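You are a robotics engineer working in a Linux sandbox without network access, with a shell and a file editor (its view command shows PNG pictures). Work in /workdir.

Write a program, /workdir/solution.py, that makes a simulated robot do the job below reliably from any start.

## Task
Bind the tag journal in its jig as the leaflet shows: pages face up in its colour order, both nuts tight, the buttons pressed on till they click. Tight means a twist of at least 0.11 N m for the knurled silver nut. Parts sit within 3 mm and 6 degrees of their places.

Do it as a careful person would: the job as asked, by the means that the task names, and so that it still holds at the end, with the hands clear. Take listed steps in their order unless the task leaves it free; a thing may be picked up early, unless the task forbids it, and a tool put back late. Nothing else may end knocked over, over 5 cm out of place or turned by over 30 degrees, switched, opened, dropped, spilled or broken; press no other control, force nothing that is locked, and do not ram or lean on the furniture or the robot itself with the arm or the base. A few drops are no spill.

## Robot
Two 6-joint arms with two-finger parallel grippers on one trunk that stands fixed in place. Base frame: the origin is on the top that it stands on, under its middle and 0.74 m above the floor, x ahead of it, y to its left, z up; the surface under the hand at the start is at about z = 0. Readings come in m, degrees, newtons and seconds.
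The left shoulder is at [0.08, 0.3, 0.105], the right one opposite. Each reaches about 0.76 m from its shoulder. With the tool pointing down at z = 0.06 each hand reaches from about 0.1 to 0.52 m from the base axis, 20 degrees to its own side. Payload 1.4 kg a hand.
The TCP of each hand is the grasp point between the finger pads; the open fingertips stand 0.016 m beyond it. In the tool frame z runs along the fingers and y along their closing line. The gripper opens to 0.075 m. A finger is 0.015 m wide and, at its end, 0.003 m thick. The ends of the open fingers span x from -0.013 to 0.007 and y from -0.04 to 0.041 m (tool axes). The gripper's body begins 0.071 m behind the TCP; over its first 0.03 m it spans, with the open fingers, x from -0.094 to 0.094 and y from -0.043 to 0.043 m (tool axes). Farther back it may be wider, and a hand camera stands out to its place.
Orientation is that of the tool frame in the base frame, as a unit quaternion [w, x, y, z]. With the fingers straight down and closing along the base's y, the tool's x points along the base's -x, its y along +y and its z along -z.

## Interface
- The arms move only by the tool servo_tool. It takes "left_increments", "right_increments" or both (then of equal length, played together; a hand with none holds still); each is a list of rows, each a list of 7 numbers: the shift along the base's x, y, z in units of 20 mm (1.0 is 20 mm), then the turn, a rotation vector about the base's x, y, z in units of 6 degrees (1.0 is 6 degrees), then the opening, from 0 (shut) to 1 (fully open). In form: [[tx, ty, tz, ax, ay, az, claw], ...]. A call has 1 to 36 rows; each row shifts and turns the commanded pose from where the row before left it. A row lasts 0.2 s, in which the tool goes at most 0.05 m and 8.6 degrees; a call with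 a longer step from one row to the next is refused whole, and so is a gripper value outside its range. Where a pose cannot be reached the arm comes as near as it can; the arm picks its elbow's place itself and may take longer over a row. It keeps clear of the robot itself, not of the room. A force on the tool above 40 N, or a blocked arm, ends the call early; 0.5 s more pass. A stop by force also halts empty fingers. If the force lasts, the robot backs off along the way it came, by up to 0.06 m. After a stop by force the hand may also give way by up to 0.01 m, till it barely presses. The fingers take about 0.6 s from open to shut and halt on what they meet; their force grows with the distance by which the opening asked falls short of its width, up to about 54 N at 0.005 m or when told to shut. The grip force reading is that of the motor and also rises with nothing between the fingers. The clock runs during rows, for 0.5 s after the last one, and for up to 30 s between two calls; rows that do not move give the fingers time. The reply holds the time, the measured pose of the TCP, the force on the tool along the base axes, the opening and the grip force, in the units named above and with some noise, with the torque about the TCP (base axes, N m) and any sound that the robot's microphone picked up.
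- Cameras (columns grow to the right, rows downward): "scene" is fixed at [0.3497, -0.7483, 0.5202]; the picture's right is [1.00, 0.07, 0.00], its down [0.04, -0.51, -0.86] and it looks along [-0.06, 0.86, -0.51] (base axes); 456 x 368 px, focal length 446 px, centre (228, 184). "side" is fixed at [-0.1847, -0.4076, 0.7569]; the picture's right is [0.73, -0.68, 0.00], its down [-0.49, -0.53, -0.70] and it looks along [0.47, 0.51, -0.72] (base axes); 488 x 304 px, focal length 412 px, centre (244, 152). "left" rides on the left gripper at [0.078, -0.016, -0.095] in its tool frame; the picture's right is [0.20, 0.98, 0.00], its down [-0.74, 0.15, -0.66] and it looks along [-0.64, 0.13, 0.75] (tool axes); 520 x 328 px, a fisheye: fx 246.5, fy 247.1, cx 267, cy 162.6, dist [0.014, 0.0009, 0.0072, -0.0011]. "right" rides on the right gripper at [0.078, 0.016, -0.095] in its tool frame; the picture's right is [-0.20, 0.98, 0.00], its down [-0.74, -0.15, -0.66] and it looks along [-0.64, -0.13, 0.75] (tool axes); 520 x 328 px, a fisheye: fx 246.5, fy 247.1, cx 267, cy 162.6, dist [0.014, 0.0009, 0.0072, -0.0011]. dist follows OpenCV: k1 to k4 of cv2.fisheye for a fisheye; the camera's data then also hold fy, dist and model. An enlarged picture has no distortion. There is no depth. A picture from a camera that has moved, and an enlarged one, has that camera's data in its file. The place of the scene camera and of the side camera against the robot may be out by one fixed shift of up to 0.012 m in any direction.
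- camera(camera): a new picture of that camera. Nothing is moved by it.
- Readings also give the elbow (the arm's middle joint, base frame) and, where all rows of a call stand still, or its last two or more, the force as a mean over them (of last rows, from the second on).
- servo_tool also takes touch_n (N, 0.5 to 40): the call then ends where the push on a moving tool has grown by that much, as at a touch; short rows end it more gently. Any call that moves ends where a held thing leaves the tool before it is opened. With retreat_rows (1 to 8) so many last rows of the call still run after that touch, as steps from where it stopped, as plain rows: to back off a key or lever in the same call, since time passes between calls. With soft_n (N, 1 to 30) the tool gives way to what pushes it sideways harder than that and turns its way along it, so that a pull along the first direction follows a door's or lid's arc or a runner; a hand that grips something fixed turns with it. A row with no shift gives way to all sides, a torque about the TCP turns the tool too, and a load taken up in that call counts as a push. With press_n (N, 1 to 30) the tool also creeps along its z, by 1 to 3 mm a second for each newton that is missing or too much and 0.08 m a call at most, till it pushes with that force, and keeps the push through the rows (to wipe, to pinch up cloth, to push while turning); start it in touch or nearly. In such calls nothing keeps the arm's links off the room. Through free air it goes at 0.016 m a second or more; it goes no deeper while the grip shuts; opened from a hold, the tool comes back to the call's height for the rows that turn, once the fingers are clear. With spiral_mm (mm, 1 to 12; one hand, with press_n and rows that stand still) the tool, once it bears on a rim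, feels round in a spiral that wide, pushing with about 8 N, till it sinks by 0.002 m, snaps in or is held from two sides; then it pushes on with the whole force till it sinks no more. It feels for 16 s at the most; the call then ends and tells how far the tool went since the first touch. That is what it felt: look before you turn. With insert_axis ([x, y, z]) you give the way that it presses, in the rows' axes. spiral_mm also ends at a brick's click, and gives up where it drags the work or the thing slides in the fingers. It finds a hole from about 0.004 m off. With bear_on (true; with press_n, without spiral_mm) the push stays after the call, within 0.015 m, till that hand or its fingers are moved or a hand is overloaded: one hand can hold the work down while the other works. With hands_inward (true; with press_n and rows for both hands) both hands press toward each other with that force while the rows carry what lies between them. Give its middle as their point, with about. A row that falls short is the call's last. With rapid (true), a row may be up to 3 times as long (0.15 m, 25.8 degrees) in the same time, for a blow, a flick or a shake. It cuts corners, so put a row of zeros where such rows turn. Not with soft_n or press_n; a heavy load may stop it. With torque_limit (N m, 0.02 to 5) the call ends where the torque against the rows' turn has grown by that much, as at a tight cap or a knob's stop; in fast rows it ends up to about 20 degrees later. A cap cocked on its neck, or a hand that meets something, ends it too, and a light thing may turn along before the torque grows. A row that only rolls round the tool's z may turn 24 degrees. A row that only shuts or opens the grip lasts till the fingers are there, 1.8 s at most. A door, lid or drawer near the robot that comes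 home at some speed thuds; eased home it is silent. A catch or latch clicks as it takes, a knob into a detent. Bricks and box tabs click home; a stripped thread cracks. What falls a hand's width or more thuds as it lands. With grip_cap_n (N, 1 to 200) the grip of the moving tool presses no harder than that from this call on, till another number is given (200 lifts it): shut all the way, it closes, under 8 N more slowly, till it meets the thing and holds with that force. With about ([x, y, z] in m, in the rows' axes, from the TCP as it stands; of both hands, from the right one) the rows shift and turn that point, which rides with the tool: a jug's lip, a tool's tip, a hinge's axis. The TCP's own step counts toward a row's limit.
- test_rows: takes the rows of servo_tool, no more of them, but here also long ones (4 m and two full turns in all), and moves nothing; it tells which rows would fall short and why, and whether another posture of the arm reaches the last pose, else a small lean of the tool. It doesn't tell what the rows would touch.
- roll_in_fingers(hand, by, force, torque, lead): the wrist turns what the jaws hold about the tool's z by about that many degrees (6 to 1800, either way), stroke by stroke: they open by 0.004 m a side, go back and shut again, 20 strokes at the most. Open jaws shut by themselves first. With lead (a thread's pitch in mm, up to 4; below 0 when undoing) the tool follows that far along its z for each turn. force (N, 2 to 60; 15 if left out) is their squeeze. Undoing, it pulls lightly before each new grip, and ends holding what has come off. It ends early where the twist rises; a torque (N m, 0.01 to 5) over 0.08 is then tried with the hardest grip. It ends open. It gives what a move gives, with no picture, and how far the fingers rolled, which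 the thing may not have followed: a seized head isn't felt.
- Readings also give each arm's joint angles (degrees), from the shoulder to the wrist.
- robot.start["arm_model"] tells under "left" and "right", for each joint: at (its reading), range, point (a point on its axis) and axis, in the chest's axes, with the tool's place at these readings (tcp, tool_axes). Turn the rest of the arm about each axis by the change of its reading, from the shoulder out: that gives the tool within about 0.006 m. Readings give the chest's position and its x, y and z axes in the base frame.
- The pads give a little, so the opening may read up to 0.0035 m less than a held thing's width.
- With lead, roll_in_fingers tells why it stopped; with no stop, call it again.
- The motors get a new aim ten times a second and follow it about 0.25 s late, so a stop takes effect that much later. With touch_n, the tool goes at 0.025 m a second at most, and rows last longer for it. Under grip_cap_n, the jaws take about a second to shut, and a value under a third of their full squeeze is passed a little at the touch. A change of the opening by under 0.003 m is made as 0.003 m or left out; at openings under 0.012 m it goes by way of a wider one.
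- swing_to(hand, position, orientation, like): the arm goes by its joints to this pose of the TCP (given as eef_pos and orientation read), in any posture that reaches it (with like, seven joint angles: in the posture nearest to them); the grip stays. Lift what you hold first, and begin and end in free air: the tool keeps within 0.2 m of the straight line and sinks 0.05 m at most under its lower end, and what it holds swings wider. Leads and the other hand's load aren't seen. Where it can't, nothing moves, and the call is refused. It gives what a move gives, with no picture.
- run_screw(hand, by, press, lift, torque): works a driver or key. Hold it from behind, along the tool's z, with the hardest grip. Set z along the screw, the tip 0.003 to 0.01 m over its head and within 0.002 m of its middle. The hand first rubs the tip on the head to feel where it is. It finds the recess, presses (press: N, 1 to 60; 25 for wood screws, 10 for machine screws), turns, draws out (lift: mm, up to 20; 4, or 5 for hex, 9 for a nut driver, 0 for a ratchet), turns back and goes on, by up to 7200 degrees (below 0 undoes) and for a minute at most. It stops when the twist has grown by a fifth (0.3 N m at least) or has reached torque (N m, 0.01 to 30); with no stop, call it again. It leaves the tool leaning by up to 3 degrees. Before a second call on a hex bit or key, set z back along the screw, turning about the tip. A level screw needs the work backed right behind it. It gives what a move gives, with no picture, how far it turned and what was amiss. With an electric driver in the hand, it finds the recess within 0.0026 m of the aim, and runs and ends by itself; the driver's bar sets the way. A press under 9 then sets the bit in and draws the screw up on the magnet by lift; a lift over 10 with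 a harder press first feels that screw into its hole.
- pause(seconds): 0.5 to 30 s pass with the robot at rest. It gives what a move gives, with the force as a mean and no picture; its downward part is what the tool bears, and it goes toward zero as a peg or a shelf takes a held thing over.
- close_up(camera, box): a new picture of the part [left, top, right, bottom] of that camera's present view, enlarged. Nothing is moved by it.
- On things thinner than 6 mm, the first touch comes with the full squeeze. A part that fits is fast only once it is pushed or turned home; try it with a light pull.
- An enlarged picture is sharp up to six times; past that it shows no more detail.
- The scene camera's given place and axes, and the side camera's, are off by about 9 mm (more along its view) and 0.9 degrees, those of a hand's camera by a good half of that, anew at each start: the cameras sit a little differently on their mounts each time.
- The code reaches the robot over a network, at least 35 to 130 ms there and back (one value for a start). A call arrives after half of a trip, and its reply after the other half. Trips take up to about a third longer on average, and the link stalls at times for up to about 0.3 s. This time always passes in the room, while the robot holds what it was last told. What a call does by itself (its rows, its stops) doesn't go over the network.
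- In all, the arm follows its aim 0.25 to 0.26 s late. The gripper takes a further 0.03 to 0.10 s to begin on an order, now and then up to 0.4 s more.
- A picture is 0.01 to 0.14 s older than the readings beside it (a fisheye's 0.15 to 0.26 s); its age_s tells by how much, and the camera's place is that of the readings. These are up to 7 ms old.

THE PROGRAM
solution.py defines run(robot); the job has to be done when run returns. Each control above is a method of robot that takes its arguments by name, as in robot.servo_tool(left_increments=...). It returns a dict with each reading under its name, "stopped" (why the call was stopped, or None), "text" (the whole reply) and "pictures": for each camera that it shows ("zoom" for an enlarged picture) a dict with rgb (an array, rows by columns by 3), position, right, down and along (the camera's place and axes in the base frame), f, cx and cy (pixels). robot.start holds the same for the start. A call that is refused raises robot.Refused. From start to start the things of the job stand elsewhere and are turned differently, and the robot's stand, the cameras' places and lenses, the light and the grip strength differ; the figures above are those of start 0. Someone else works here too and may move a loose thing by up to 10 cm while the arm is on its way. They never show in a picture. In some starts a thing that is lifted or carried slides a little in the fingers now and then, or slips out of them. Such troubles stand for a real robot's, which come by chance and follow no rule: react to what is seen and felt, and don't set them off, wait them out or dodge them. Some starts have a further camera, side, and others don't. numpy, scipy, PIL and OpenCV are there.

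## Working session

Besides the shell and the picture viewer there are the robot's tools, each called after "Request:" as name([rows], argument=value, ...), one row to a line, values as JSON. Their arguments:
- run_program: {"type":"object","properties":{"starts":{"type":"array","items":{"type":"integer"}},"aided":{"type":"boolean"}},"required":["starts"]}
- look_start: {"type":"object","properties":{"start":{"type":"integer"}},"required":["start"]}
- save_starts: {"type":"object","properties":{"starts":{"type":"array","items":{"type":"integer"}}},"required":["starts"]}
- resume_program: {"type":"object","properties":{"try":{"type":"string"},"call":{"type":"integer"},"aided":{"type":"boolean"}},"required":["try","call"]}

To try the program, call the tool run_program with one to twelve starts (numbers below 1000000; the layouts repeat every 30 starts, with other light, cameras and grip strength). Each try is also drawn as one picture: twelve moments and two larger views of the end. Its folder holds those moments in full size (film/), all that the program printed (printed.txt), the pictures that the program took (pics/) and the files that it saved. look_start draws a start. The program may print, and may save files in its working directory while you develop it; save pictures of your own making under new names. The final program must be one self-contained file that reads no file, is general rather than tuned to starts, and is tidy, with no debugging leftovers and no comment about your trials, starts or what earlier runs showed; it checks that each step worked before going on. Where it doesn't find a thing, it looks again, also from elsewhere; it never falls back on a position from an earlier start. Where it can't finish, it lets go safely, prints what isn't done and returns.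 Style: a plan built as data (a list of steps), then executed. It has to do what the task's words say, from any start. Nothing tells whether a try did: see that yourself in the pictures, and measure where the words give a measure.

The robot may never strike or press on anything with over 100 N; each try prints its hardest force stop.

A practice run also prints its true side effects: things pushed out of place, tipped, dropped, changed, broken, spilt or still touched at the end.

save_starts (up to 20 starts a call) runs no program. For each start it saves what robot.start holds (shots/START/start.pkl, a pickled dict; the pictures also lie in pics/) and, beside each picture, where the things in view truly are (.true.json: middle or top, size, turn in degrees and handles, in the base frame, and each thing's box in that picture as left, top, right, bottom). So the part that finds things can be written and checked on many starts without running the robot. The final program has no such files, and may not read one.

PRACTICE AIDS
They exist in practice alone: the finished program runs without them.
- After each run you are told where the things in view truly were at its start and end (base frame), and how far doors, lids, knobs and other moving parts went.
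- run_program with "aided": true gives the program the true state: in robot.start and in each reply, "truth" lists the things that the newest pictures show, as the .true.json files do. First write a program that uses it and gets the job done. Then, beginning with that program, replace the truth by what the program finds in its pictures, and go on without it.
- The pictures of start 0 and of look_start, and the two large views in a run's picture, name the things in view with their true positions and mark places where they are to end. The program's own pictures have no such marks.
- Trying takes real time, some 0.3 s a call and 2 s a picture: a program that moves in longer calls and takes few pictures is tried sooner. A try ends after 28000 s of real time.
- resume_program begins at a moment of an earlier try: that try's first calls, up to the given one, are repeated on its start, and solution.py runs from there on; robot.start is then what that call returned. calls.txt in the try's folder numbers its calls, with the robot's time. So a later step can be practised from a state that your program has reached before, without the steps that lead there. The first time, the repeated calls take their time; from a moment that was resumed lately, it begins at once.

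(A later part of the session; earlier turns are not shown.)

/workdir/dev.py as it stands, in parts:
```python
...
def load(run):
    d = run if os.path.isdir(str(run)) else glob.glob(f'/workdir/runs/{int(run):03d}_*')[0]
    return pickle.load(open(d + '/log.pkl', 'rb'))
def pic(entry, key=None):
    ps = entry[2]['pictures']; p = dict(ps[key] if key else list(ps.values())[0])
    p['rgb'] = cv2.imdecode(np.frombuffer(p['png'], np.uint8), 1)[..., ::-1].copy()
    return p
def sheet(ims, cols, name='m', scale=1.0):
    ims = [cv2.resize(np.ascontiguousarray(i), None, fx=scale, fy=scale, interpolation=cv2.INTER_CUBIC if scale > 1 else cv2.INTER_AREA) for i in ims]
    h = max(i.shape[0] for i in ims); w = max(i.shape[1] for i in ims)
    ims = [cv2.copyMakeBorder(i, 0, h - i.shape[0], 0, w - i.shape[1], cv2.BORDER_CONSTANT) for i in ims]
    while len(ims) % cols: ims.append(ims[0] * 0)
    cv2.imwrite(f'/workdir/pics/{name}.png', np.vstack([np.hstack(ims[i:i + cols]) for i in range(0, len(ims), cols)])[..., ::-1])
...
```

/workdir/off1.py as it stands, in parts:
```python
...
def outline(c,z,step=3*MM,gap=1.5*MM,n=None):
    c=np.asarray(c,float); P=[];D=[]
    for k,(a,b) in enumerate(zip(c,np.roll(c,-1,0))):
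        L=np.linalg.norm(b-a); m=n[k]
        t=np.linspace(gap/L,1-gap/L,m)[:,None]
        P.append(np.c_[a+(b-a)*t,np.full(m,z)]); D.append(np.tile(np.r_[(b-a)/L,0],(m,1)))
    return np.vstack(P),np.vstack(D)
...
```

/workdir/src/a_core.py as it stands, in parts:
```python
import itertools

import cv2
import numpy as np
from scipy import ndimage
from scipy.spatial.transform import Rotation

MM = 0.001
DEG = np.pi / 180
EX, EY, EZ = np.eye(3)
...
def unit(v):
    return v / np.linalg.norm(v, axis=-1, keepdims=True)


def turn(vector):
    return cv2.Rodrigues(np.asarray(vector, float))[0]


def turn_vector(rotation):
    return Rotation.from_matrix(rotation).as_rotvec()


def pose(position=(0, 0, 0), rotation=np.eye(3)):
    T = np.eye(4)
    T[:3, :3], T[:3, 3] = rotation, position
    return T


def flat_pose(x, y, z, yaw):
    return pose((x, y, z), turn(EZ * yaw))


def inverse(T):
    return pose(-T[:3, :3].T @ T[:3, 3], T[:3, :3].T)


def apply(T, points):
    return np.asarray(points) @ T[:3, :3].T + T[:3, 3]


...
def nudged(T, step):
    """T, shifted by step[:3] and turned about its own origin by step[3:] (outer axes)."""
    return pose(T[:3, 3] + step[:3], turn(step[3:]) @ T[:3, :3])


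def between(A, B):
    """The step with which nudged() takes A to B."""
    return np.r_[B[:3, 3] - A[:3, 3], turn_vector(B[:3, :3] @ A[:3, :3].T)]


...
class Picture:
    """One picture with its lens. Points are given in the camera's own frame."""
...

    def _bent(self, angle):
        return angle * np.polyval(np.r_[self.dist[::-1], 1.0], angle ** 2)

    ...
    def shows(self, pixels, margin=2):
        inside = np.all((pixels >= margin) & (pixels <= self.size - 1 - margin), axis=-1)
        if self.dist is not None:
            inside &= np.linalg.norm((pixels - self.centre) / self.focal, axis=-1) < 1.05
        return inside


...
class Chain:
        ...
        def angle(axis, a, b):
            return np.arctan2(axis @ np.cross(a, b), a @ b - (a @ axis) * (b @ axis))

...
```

View /workdir/pics/m.png

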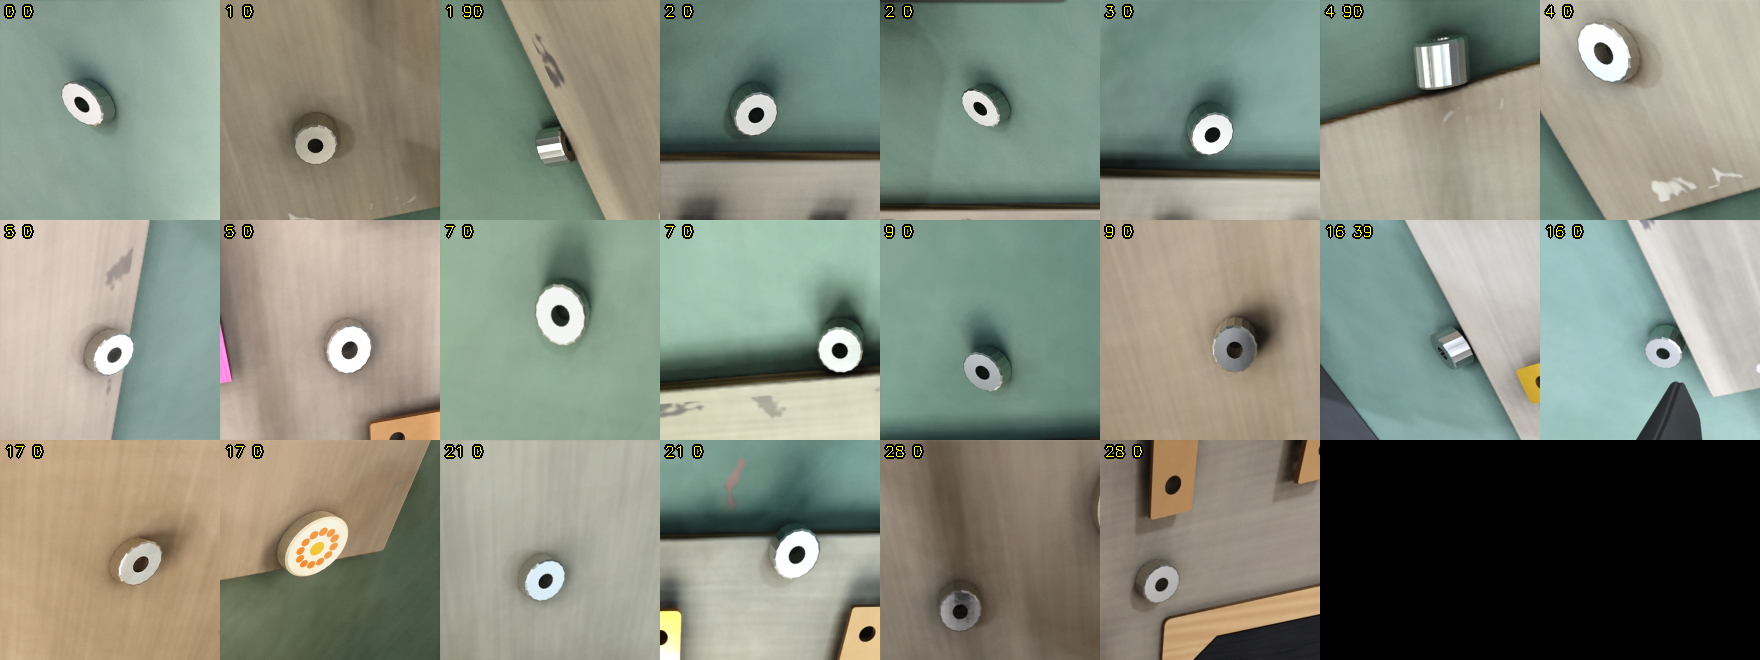

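```bash
cd /workdir; cat > src/b_shapes.py <<'E'


# ---------------------------------------------------------------- shapes of the kit's parts

def box_outline(back, front, half_width):
    return [(front, -half_width), (front, half_width), (back, half_width), (back, -half_width)]


def ring(x, y, radius, count=24):
    angles = np.arange(count) * 2 * np.pi / count
    return np.c_[x + radius * np.cos(angles), y + radius * np.sin(angles)]


def line_edges(a, b, drop=0.0, sure=True, spacing=2.5):
    """Edge samples from a to b (mm). A row: point, direction, height of the wall below, surely seen."""
    a, b = np.array(a, float), np.array(b, float)
    length = np.linalg.norm(b - a)
    end = min(1.5 / length, 0.25)
    parts = np.linspace(end, 1 - end, max(3, int(length / spacing)))
    return np.array([[*(a + (b - a) * t) * MM, *unit(b - a), drop * MM, sure] for t in parts])


def ring_edges(x, y, z, radius, drop=0.0, sure=True, sense=1):
    return np.array([[u * MM, v * MM, z * MM, sense * (y - v) / radius, sense * (u - x) / radius, 0, drop * MM, sure]
                     for u, v in ring(x, y, radius, int(10 + 3 * radius))])


class Shape:
    """Convex solids and the edges that they show. Built in mm, used in m."""

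    def __init__(self, symmetry):
        self.symmetry = symmetry
        self.samples = np.zeros((0, 8))
        self.corners = np.zeros((0, 3))
        self.hulls, self.rods = [], []

    def edged(self, samples):
        self.samples = np.vstack([self.samples, samples])
        return self

    def solid(self, corners):
        corners = np.array(corners, float) * MM
        self.corners = np.vstack([self.corners, corners])
        self.hulls.append(np.unique(ConvexHull(corners).equations.round(7), axis=0))
        return self

    def slab(self, outline, low, high, foot=True):
        for a, b in zip(outline, outline[1:] + outline[:1]):
            self.edged(line_edges((*a, high), (*b, high), high - low))
            if foot:
                self.edged(line_edges((*a, low), (*b, low), low - high, sure=False, spacing=5))
        return self.solid([(x, y, z) for x, y in outline for z in (low, high)])

    def rod(self, x, y, radius, low, high, sure=True):
        self.rods.append((x, y, radius, low, high, sure))
        return self.solid([(u, v, z) for u, v in ring(x, y, radius, 16) for z in (low, high)])

    def pierced(self, thickness):
        for y in (-POST_Y, POST_Y):
            self.edged(ring_edges(0, y, thickness, HOLE_RADIUS, thickness, sense=-1))
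        return self

    @property
    def middle(self):
        return (self.corners.min(0) + self.corners.max(0)) / 2

    def edges(self, eye):
        """The samples that can be seen from the eye, with the outlines of round solids."""
        samples = [self.samples]
        for x, y, radius, low, high, sure in self.rods:
            aside = unit(np.cross(EZ, eye / MM - (x, y, 0)) + 1e-9)[:2] * radius
            samples.append(line_edges((*((x, y) + aside), low), (*((x, y) + aside), high), 0, sure, 1.5))
            samples.append(line_edges((*((x, y) - aside), high), (*((x, y) - aside), low), 0, sure, 1.5))
        samples = np.vstack(samples)
        return samples[~self.hides(samples[:, :3], eye, -0.15 * MM)]

    def hides(self, points, eye, margin):
        """Which points have one of the solids, grown by the margin, between them and the eye."""
        hidden = np.zeros(len(points), bool)
        for planes in self.hulls:
            outside = points @ planes[:, :3].T + planes[:, 3] - margin
            rate = (eye - points) @ planes[:, :3].T + 1e-12
            crossing = -outside / rate
            enters = np.where(rate < 0, crossing, 0).max(1)
            hidden |= np.maximum(enters, 0) < np.where(rate > 0, crossing, 1).min(1).clip(max=1)
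        return hidden


# Flat parts have their origin under the middle between the holes, with x away from the tag's tip.
POST_Y, POST_RADIUS, POST_HEIGHT, HOLE_RADIUS = 18, 2.45, 52, 2.9
STUD_X = {"teal button": -55, "cream button": -90}
TAG = [(9, -28), (9, 28), (-104, 28), (-116, 16), (-116, -16), (-104, -28)]
STRIP = box_outline(-8, 8, 28)


def tag_shape(thickness):
    return Shape(1).slab(TAG, 0, thickness).pierced(thickness)


def cover_shape():
    shape = tag_shape(4)
    for x in STUD_X.values():
        shape.rod(x, 0, 2, 4, 9)
    return shape


def jig_shape(stack=0.0):
    """The jig, with its origin on the back cover, and a pile of that height (mm) on it."""
    shape = Shape(1).slab(box_outline(-130, 23, 42), -5, -1)
    for y in (-POST_Y, POST_Y):
        shape.rod(0, y, POST_RADIUS, stack + 1, POST_HEIGHT - 1)
    if stack:
        return shape.solid([(x * 1.02 + 1, y * 1.04, z) for x, y in TAG for z in (0, stack)])
    return shape.slab(TAG, -1, 0, foot=False)


def nut_shape():
    shape = Shape(0).rod(0, 0, 7.9, 0, 10, sure=False).edged(ring_edges(0, 0, 10, 7.9))
    shape.edged(ring_edges(0, 0, 11, 7, sure=False)).edged(ring_edges(0, 0, 0, 7.9, sure=False))
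    shape.solid([(x, y, z) for radius, z in ((7.9, 9), (7.9, 10), (7, 11)) for x, y in ring(0, 0, radius, 16)])
    return shape.edged(ring_edges(0, 0, 11, 2.7, sense=-1)).edged(ring_edges(0, 0, 0, 2.7))


def button_shape(radius):
    shape = Shape(0).rod(0, 0, radius, 0, 10, sure=False).edged(ring_edges(0, 0, 0, radius, sure=False))
    return shape.edged(ring_edges(0, 0, 9.7, radius - 0.2)).edged(ring_edges(0, 0, 10, 0.2 * radius))


def fingers_shape(opening):
    """Both fingers in the tool frame; the samples are their outline as the hand's camera sees it."""
    shape = Shape(1)
    for sense in (-1, 1):
        def at(x, out, z):
            return x, sense * (opening / MM / 2 + out), z
        knee = [at(7, 0, -4), at(7, 8, -4), at(-22.5, 0, -4), at(-22.5, 3, -4)]
        shape.solid(knee + [at(x, out, 16) for x in (7, -4.5) for out in (0, 2.5)])
        shape.solid(knee + [at(7, 0, -75), at(7, 48, -75), at(-86, 0, -75), at(-86, 20, -75)])
        for a, b in ((at(7, 8, -3), at(7, 2.7, 15)), (at(7, 2.5, 16), at(7, 0, 16)),
                     (at(-5.5, 0, 15), at(-27, 0, -9)), (at(7, 22, -30), at(7, 9, -6))):
            shape.edged(line_edges(*((a, b) if sense > 0 else (b, a)), spacing=1))
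    return shape.solid([(x, y, z) for x in (-94, 12) for y in (-60, 60) for z in (-71, -140)])


Kind = namedtuple("Kind", "shape height width")
PAGE = Kind(tag_shape(3).slab(box_outline(-103.5, -65.5, 21), 3, 5.5, foot=False), 3 * MM, 56 * MM)
COVER = Kind(cover_shape(), 4 * MM, 56 * MM)
SPACER = Kind(Shape(2).slab(STRIP, 0, 3).pierced(3), 3 * MM, 56 * MM)
BAR = Kind(Shape(2).slab(STRIP, 0, 4).pierced(4), 4 * MM, 56 * MM)
NUT = Kind(nut_shape(), 11 * MM, 16 * MM)
SMALL_BUTTON = Kind(button_shape(9), 10 * MM, 18 * MM)
LARGE_BUTTON = Kind(button_shape(15), 10 * MM, 30 * MM)
JIG = Kind(jig_shape(), 0.0, 84 * MM)

TABLE_TOP, BOARD_TOP, JIG_TOP, STAND_TOP = 0.0, 9 * MM, 14 * MM, 17 * MM
E
cat > src/c_vision.py <<'E'


# ---------------------------------------------------------------- fitting shapes to pictures

def sampled(image, pixels):
    """The image's values at any array of pixel positions."""
    flat = np.clip(pixels, -9, 9999).astype(np.float32).reshape(-1, pixels.shape[-2], 2)
    return cv2.remap(image, flat, None, cv2.INTER_LINEAR).reshape(pixels.shape[:-1] + image.shape[2:])


def toned(rgb):
    """A smoothed picture in which dark edges count about as much as bright ones."""
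    return cv2.GaussianBlur(20 * np.sqrt(rgb.astype(np.float32) + 15), (0, 0), 0.8)


def edge_field(image, faint=5.0):
    """For each pixel the edge's strength (0 to 1) as a vector of twice its angle."""
    gx, gy = cv2.Sobel(image, -1, 1, 0, scale=1 / 8), cv2.Sobel(image, -1, 0, 1, scale=1 / 8)
    xx, yy, xy = (gx * gx).sum(2), (gy * gy).sum(2), (gx * gy).sum(2)
    return np.dstack([xx - yy, 2 * xy]) / (xx + yy + faint ** 2)[..., None]


def doubled(normals):
    return np.stack([normals[..., 0] ** 2 - normals[..., 1] ** 2, 2 * normals[..., 0] * normals[..., 1]], -1)


def spread(shift, angle):
    """A pose's covariance from its standard deviations (one or three each)."""
    return np.diag(np.r_[np.broadcast_to(shift, 3), np.broadcast_to(angle, 3)] ** 2)


def carried(offset):
    """Turns a pose's step into the step of a frame fixed to it at that offset (outer axes)."""
    matrix = np.eye(6)
    matrix[:3, 3:] = np.cross(offset, np.eye(3))
    return matrix


def rotated(rotation):
    return np.kron(np.eye(2), rotation)


Sighting = namedtuple("Sighting", "pose information pull quality share")


class View:
    """A picture with the place of its camera and the solids that may stand in the way."""

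    def __init__(self, picture, camera, blockers):
        self.picture, self.camera, self.blockers = picture, camera, blockers
        self.eye = camera[:3, 3]

    def project(self, points):
        return self.picture.project(apply(inverse(self.camera), points))

    def sees(self, points):
        clear = self.picture.shows(self.project(points), 3)
        for shape, T in self.blockers:
            clear &= ~shape.hides(apply(inverse(T), points), apply(inverse(T), self.eye), 0.7 * MM)
        return clear

    def colour(self, points):
        points = points[self.sees(points)]
        return np.median(sampled(self.picture.rgb, self.project(points)), axis=0) if len(points) > 3 else None

    def _trace(self, samples, T):
        """Pixels and normals of the samples, and how the pixels move with a step of the pose."""
        points = apply(T, samples[:, :3])
        pixels = self.project(points)
        slope = np.stack([self.project(points + axis * 1e-5) - pixels for axis in np.eye(3)], -1) / 1e-5
        along = unit(np.einsum("nij,nj->ni", slope, samples[:, 3:6] @ T[:3, :3].T) + 1e-9)
        motion = np.concatenate([slope, np.cross((points - T[:3, 3])[:, None], slope)], -1)
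        return pixels, np.c_[-along[:, 1], along[:, 0]], motion

    def _visible(self, shape, T):
        samples = shape.edges(apply(inverse(T), self.eye))
        clear = self.sees(apply(T, samples[:, :3]))
        return samples[clear], samples[clear, 7].sum() / max(samples[:, 7].sum(), 1)

    def _search(self, samples, T, covariance):
        """The best pose on a grid along the three ways in which the doubt moves the edges most."""
        samples = samples[::1 + len(samples) // 130]
        pixels, normals, motion = self._trace(samples, T)
        root = np.linalg.cholesky(covariance + 1e-14 * np.eye(6))
        across = np.einsum("ni,nij->nj", normals, motion) @ root
        _, sizes, ways = np.linalg.svd(across / np.sqrt(len(across)), full_matrices=False)
        pitch = max(1.0, sizes[0] / 10, np.prod(sizes[:2]) ** (1 / 2) / 8, np.prod(sizes[:3]) ** (1 / 3) / 3.2)
        counts = (3 * sizes[:3] / pitch).astype(int)
        grid = np.array(list(itertools.product(*[range(-n, n + 1) for n in counts]))) * pitch / sizes[:3]
        grid = grid[np.linalg.norm(grid, axis=1) < 3.3]
        shifts = np.einsum("nij,kj->kni", motion, grid @ ways[:3] @ root.T)
        if not samples[:, 3:5].round(3).any(0).all() or len(np.unique(samples[:, 3].round(3))) > len(samples) / 4:
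            shifts = shifts.mean(1, keepdims=True) + normals * np.einsum(
                "kni,ni->kn", shifts - shifts.mean(1, keepdims=True), normals)[..., None]
        field = cv2.GaussianBlur(self.picture.field, (0, 0), pitch)
        weights = doubled(normals) * (0.4 + 0.6 * samples[:, 7:])
        scores = (sampled(field, pixels + shifts) * weights).sum((1, 2)) * (1 - 0.015 * (grid ** 2).sum(1))
        return nudged(T, grid[scores.argmax()] @ ways[:3] @ root.T), min(8.0, max(1.5 * pitch, 1.5 * sizes[3], 2.0))

    def _nearest_edges(self, pixels, normals, reach):
        """Offset, strength (0 to 1) and sign of the likeliest edge along each normal."""
        offsets = np.arange(-int(2.5 * reach + 2), int(2.5 * reach + 2) + 0.1, 0.5)
        line = pixels[:, None] + normals[:, None] * offsets[:, None]
        along = np.c_[normals[:, 1], -normals[:, 0]][:, None]
        profile = sum(sampled(self.picture.toned, line + along * k) for k in (-1.2, 0, 1.2)) / 3
        change = profile[:, 2:] - profile[:, :-2]
        size = np.linalg.norm(change, axis=2)
        before, here, after, offsets = size[:, :-2], size[:, 1:-1], size[:, 2:], offsets[2:-2]
        faint = np.maximum(4.0, 0.3 * size.max(1, keepdims=True))
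        strength = ((here >= before) & (here > after)) * here ** 2 / (here ** 2 + faint ** 2)
        best = np.arange(len(pixels)), (strength * np.exp(-0.5 * (offsets / reach) ** 2)).argmax(1)
        fine = 0.25 * (before - after)[best] / np.minimum((before - 2 * here + after)[best], -1e-6)
        return offsets[best[1]] + np.clip(fine, -0.5, 0.5), strength[best], np.tanh(change[:, 1:-1][best].sum(1) / 30)

    def fit(self, shape, start, covariance):
        """Lays the shape's edges on the picture's, near the start pose. None if too little is in view."""
        samples, share = self._visible(shape, start)
        if samples[:, 7].sum() < 12:
            return None
        T, reach = self._search(samples, start, covariance)
        prior = np.linalg.inv(covariance + 1e-14 * np.eye(6))
        for stage in (0, 0, 1, 1, 2, 2, 3, 3, 3):
            if stage != 2:
                samples, share = self._visible(shape, T)
            if samples[:, 7].sum() < 12:
                return None
            pixels, normals, motion = self._trace(samples, T)
            scale = np.median(np.linalg.norm(motion[:, :, :3], axis=(1, 2))) * MM / np.sqrt(2)
            close = max(0.9, 0.25 * scale)
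            width = close * max(reach / close, 1) ** (1 - stage / 3)
            offsets, strength, sign = self._nearest_edges(pixels, normals, width)
            slopes = np.einsum("ni,nij->nj", normals, motion)
            facing = (np.cross(samples[:, 3:6], EZ) * (apply(inverse(T), self.eye) - samples[:, :3])).sum(1) > 0
            wall = np.abs(slopes[:, :3] @ T[:3, 2] * samples[:, 6]) * facing
            blur = np.hypot(0.7 * width, 0.6 * wall * (wall < 4))
            weights = strength * (0.3 + 0.7 * samples[:, 7]) / (1 + (offsets / blur) ** 2) ** 2 / (1.5 * blur) ** 2
            system = np.c_[slopes, sign, np.ones(len(sign))]
            normal = system.T @ (system * weights[:, None]) + np.diag([0] * 6 + [0.3 ** -2, (0.15 * close) ** -2])
            biases = np.c_[np.eye(6), -normal[:6, 6:] @ np.linalg.inv(normal[6:, 6:])]
            information, pull = biases @ normal[:, :6], biases @ system.T @ (weights * offsets)
            boost = (width / close) ** 2
            step = np.linalg.solve(boost * information + prior, boost * pull - prior @ between(start, T))
            T = nudged(T, step)
        matched = (np.abs(offsets) < 1.7 * blur) * np.minimum(strength / 0.5, 1)
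        return Sighting(T, information, pull - information @ step, np.average(matched, weights=samples[:, 7]), share)

    def from_above(self, height, half=0.32):
        """The edge field of the picture as it falls on a level plane, in 2 mm cells, and their corner."""
        corner = self.eye[:2] + 0.08 * unit(self.camera[:2, 2]) - half
        steps = (np.arange(int(2 * half / MM)) - 0.5) * MM
        points = np.dstack(np.meshgrid(corner[0] + steps, corner[1] + steps, [height]))
        field = edge_field(sampled(self.picture.toned, self.project(points)))
        coarse = points[2::4, 2::4]
        clear = self.sees(coarse.reshape(-1, 3)).reshape(coarse.shape[:2]).astype(np.float32)
        field = cv2.resize(field, None, fx=0.5, fy=0.5, interpolation=cv2.INTER_AREA)
        return field * cv2.erode(cv2.resize(clear, field.shape[:2]), np.ones((3, 3)))[..., None], corner

    def flat_candidates(self, kind, level):
        """Level poses at which the picture has edges like those of the kind's top, the best first."""
        field, corner = self.from_above(level + kind.height)
        spectrum = fft.fft2(cv2.GaussianBlur(field, (0, 0), 0.9).view(np.complex64)[..., 0])
        samples = kind.shape.samples[kind.shape.samples[:, 7] > 0]
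        middle = kind.shape.middle * (1, 1, 0)
        best, yaws = np.zeros(spectrum.shape), np.zeros(spectrum.shape)
        for yaw in np.arange(0, 360 / kind.shape.symmetry, 5 * kind.shape.symmetry) * DEG:
            rotation = turn(EZ * yaw)
            cells = np.round((samples[:, :3] - middle) @ rotation.T / (2 * MM)).astype(int)
            stencil = np.zeros(spectrum.shape, np.complex64)
            np.add.at(stencil, (cells[:, 1], cells[:, 0]), -doubled(samples[:, 3:6] @ rotation.T) @ (1, 1j))
            score = fft.ifft2(spectrum * fft.fft2(stencil).conj()).real / len(samples)
            yaws[score > best], best = yaw, np.maximum(best, score)
        return [flat_pose(*(corner + 2 * MM * np.array([column, row])), level, yaws[row, column]) @ pose(-middle)
                for row, column in peaks(best, 9, 0.14)[:12]]

    def small_candidates(self, height):
        """Places with edges in all directions within a small patch, the most marked first."""
        field, corner = self.from_above(height)
        strength = np.linalg.norm(field, axis=2)
        mixed = (cv2.GaussianBlur(strength ** 2, (0, 0), 3)
                 - np.linalg.norm(cv2.GaussianBlur(field * strength[..., None], (0, 0), 3), axis=2))
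        return [(mixed[row, column], np.r_[corner + 2 * MM * np.array([column, row]), height])
                for row, column in peaks(mixed, 11, 0.07)]


def peaks(scores, apart, least):
    found = np.argwhere((scores == ndimage.maximum_filter(scores, apart)) & (scores > least))
    return sorted(map(tuple, found), key=lambda cell: -scores[cell])
E
python3 - <<'E'
s=open('/workdir/src/a_core.py').read()
s=s.replace('''import itertools

import cv2
import numpy as np
from scipy import ndimage
''','''import itertools
from collections import namedtuple
from functools import cached_property

import cv2
import numpy as np
from scipy import fft, ndimage
from scipy.spatial import ConvexHull
''')
s=s.replace('''    def _bent(self, angle):''','''    @cached_property
    def toned(self):
        return toned(self.rgb)

    @cached_property
    def field(self):
        return edge_field(self.toned)

    def _bent(self, angle):''')
open('/workdir/src/a_core.py','w').write(s)
E
cat > off5.py <<'E'
from dev import *
for f in ['a_core','b_shapes','c_vision']: exec(open(f'src/{f}.py').read())
def draw(view,shape,T,im=None,k=2,col=(0,255,0)):
    if im is None: im=cv2.resize(view.picture.rgb,None,fx=k,fy=k,interpolation=cv2.INTER_CUBIC)
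    s,_=view._visible(shape,T)
    for (x,y),sure in zip((view.project(apply(T,s[:,:3]))+.5)*k-.5,s[:,7]): cv2.circle(im,(int(x*8),int(y*8)),8,col if sure else (255,0,255),-1,cv2.LINE_AA,3)
    return im
if __name__=='__main__':
    ims=[]
    for st in [0,2,7,16]:
        L=load(f'runs/008_start{st}')
        for h in('left','right'):
            Xs=[];ps=[]
            for i,e in enumerate(L):
                if e[0]=='camera' and e[1]['camera']==h:
                    d=L[i-1][2]; p=pic(e); ps.append(p['rgb'])
                    Xs.append(inverse(pose(d[h+'_eef_pos'],Rotation.from_quat(np.roll(d[h+'_orientation'],-1)).as_matrix()))@Picture(p).read)
            D=np.array([np.r_[X[:3,3]/MM,turn_vector(X[:3,:3])/DEG] for X in Xs]); print(st,h,D.mean(0),D.std(0))
            p['rgb']=np.mean(ps,0).astype(np.uint8); v=View(Picture(p),Xs[0],[]); sh=fingers_shape(.075)
            s=v.fit(sh,np.eye(4),spread(4*MM,.4*DEG)); print('    ',s.pose[:3,3]/MM,turn_vector(s.pose[:3,:3])/DEG,s.quality)
            ims.append(draw(v,sh,s.pose,k=3)[300:750,330:1260])
    sheet(ims[:6],2)
E
python3 off5.py
```

```text
0 left [ 77.29 -16.05 -93.74 -34.38 -27.91  74.73] [0.05 0.29 0.08 0.07 0.04 0.03]
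     [ 0.87 -1.73 -7.49] [-0.11  0.12  0.05] 0.5771646218978276
0 right [ 77.99  16.42 -94.35 -29.51 -36.25  96.8 ] [0.36 0.67 0.08 0.07 0.07 0.04]
     [-4.15 -1.74 -5.77] [-0.13 -0.    0.11] 0.5655105280486168
2 left [ 77.8  -15.43 -93.41 -34.38 -27.97  74.72] [0.49 0.41 0.27 0.02 0.05 0.03]
     [ -6.62   0.36 -10.78] [ 0.02  0.07 -0.  ] 0.5443512839345204
2 right [ 78.23  16.13 -94.27 -29.48 -36.27  96.83] [0.54 0.61 0.16 0.05 0.06 0.05]
     [-0.85 -0.22 -7.06] [-0.05  0.02  0.05] 0.575283075862535
7 left [ 77.33 -16.64 -93.43 -34.31 -27.97  74.74] [0.41 0.12 0.16 0.07 0.06 0.04]
     [-8.   -0.19 -8.12] [ 0.23  0.02 -0.12] 0.5689133554929867
7 right [ 77.85  16.54 -94.17 -29.48 -36.27  96.91] [0.64 0.46 0.2  0.06 0.07 0.12]
     [ -0.08   4.98 -12.9 ] [0. 0. 0.] 0.5490054697263986
16 left [ 77.56 -15.72 -94.01 -34.29 -27.89  74.64] [0.23 0.27 0.2  0.06 0.03 0.06]
     [-6.22 -4.44  0.06] [ 0.13  0.01 -0.04] 0.6237332180913654
16 right [ 77.98  16.19 -94.54 -29.51 -36.22  96.75] [0.36 0.47 0.12 0.11 0.06 0.05]
     [-2.25  1.71 -4.87] [-0.08  0.03  0.05] 0.5447962149453816
```

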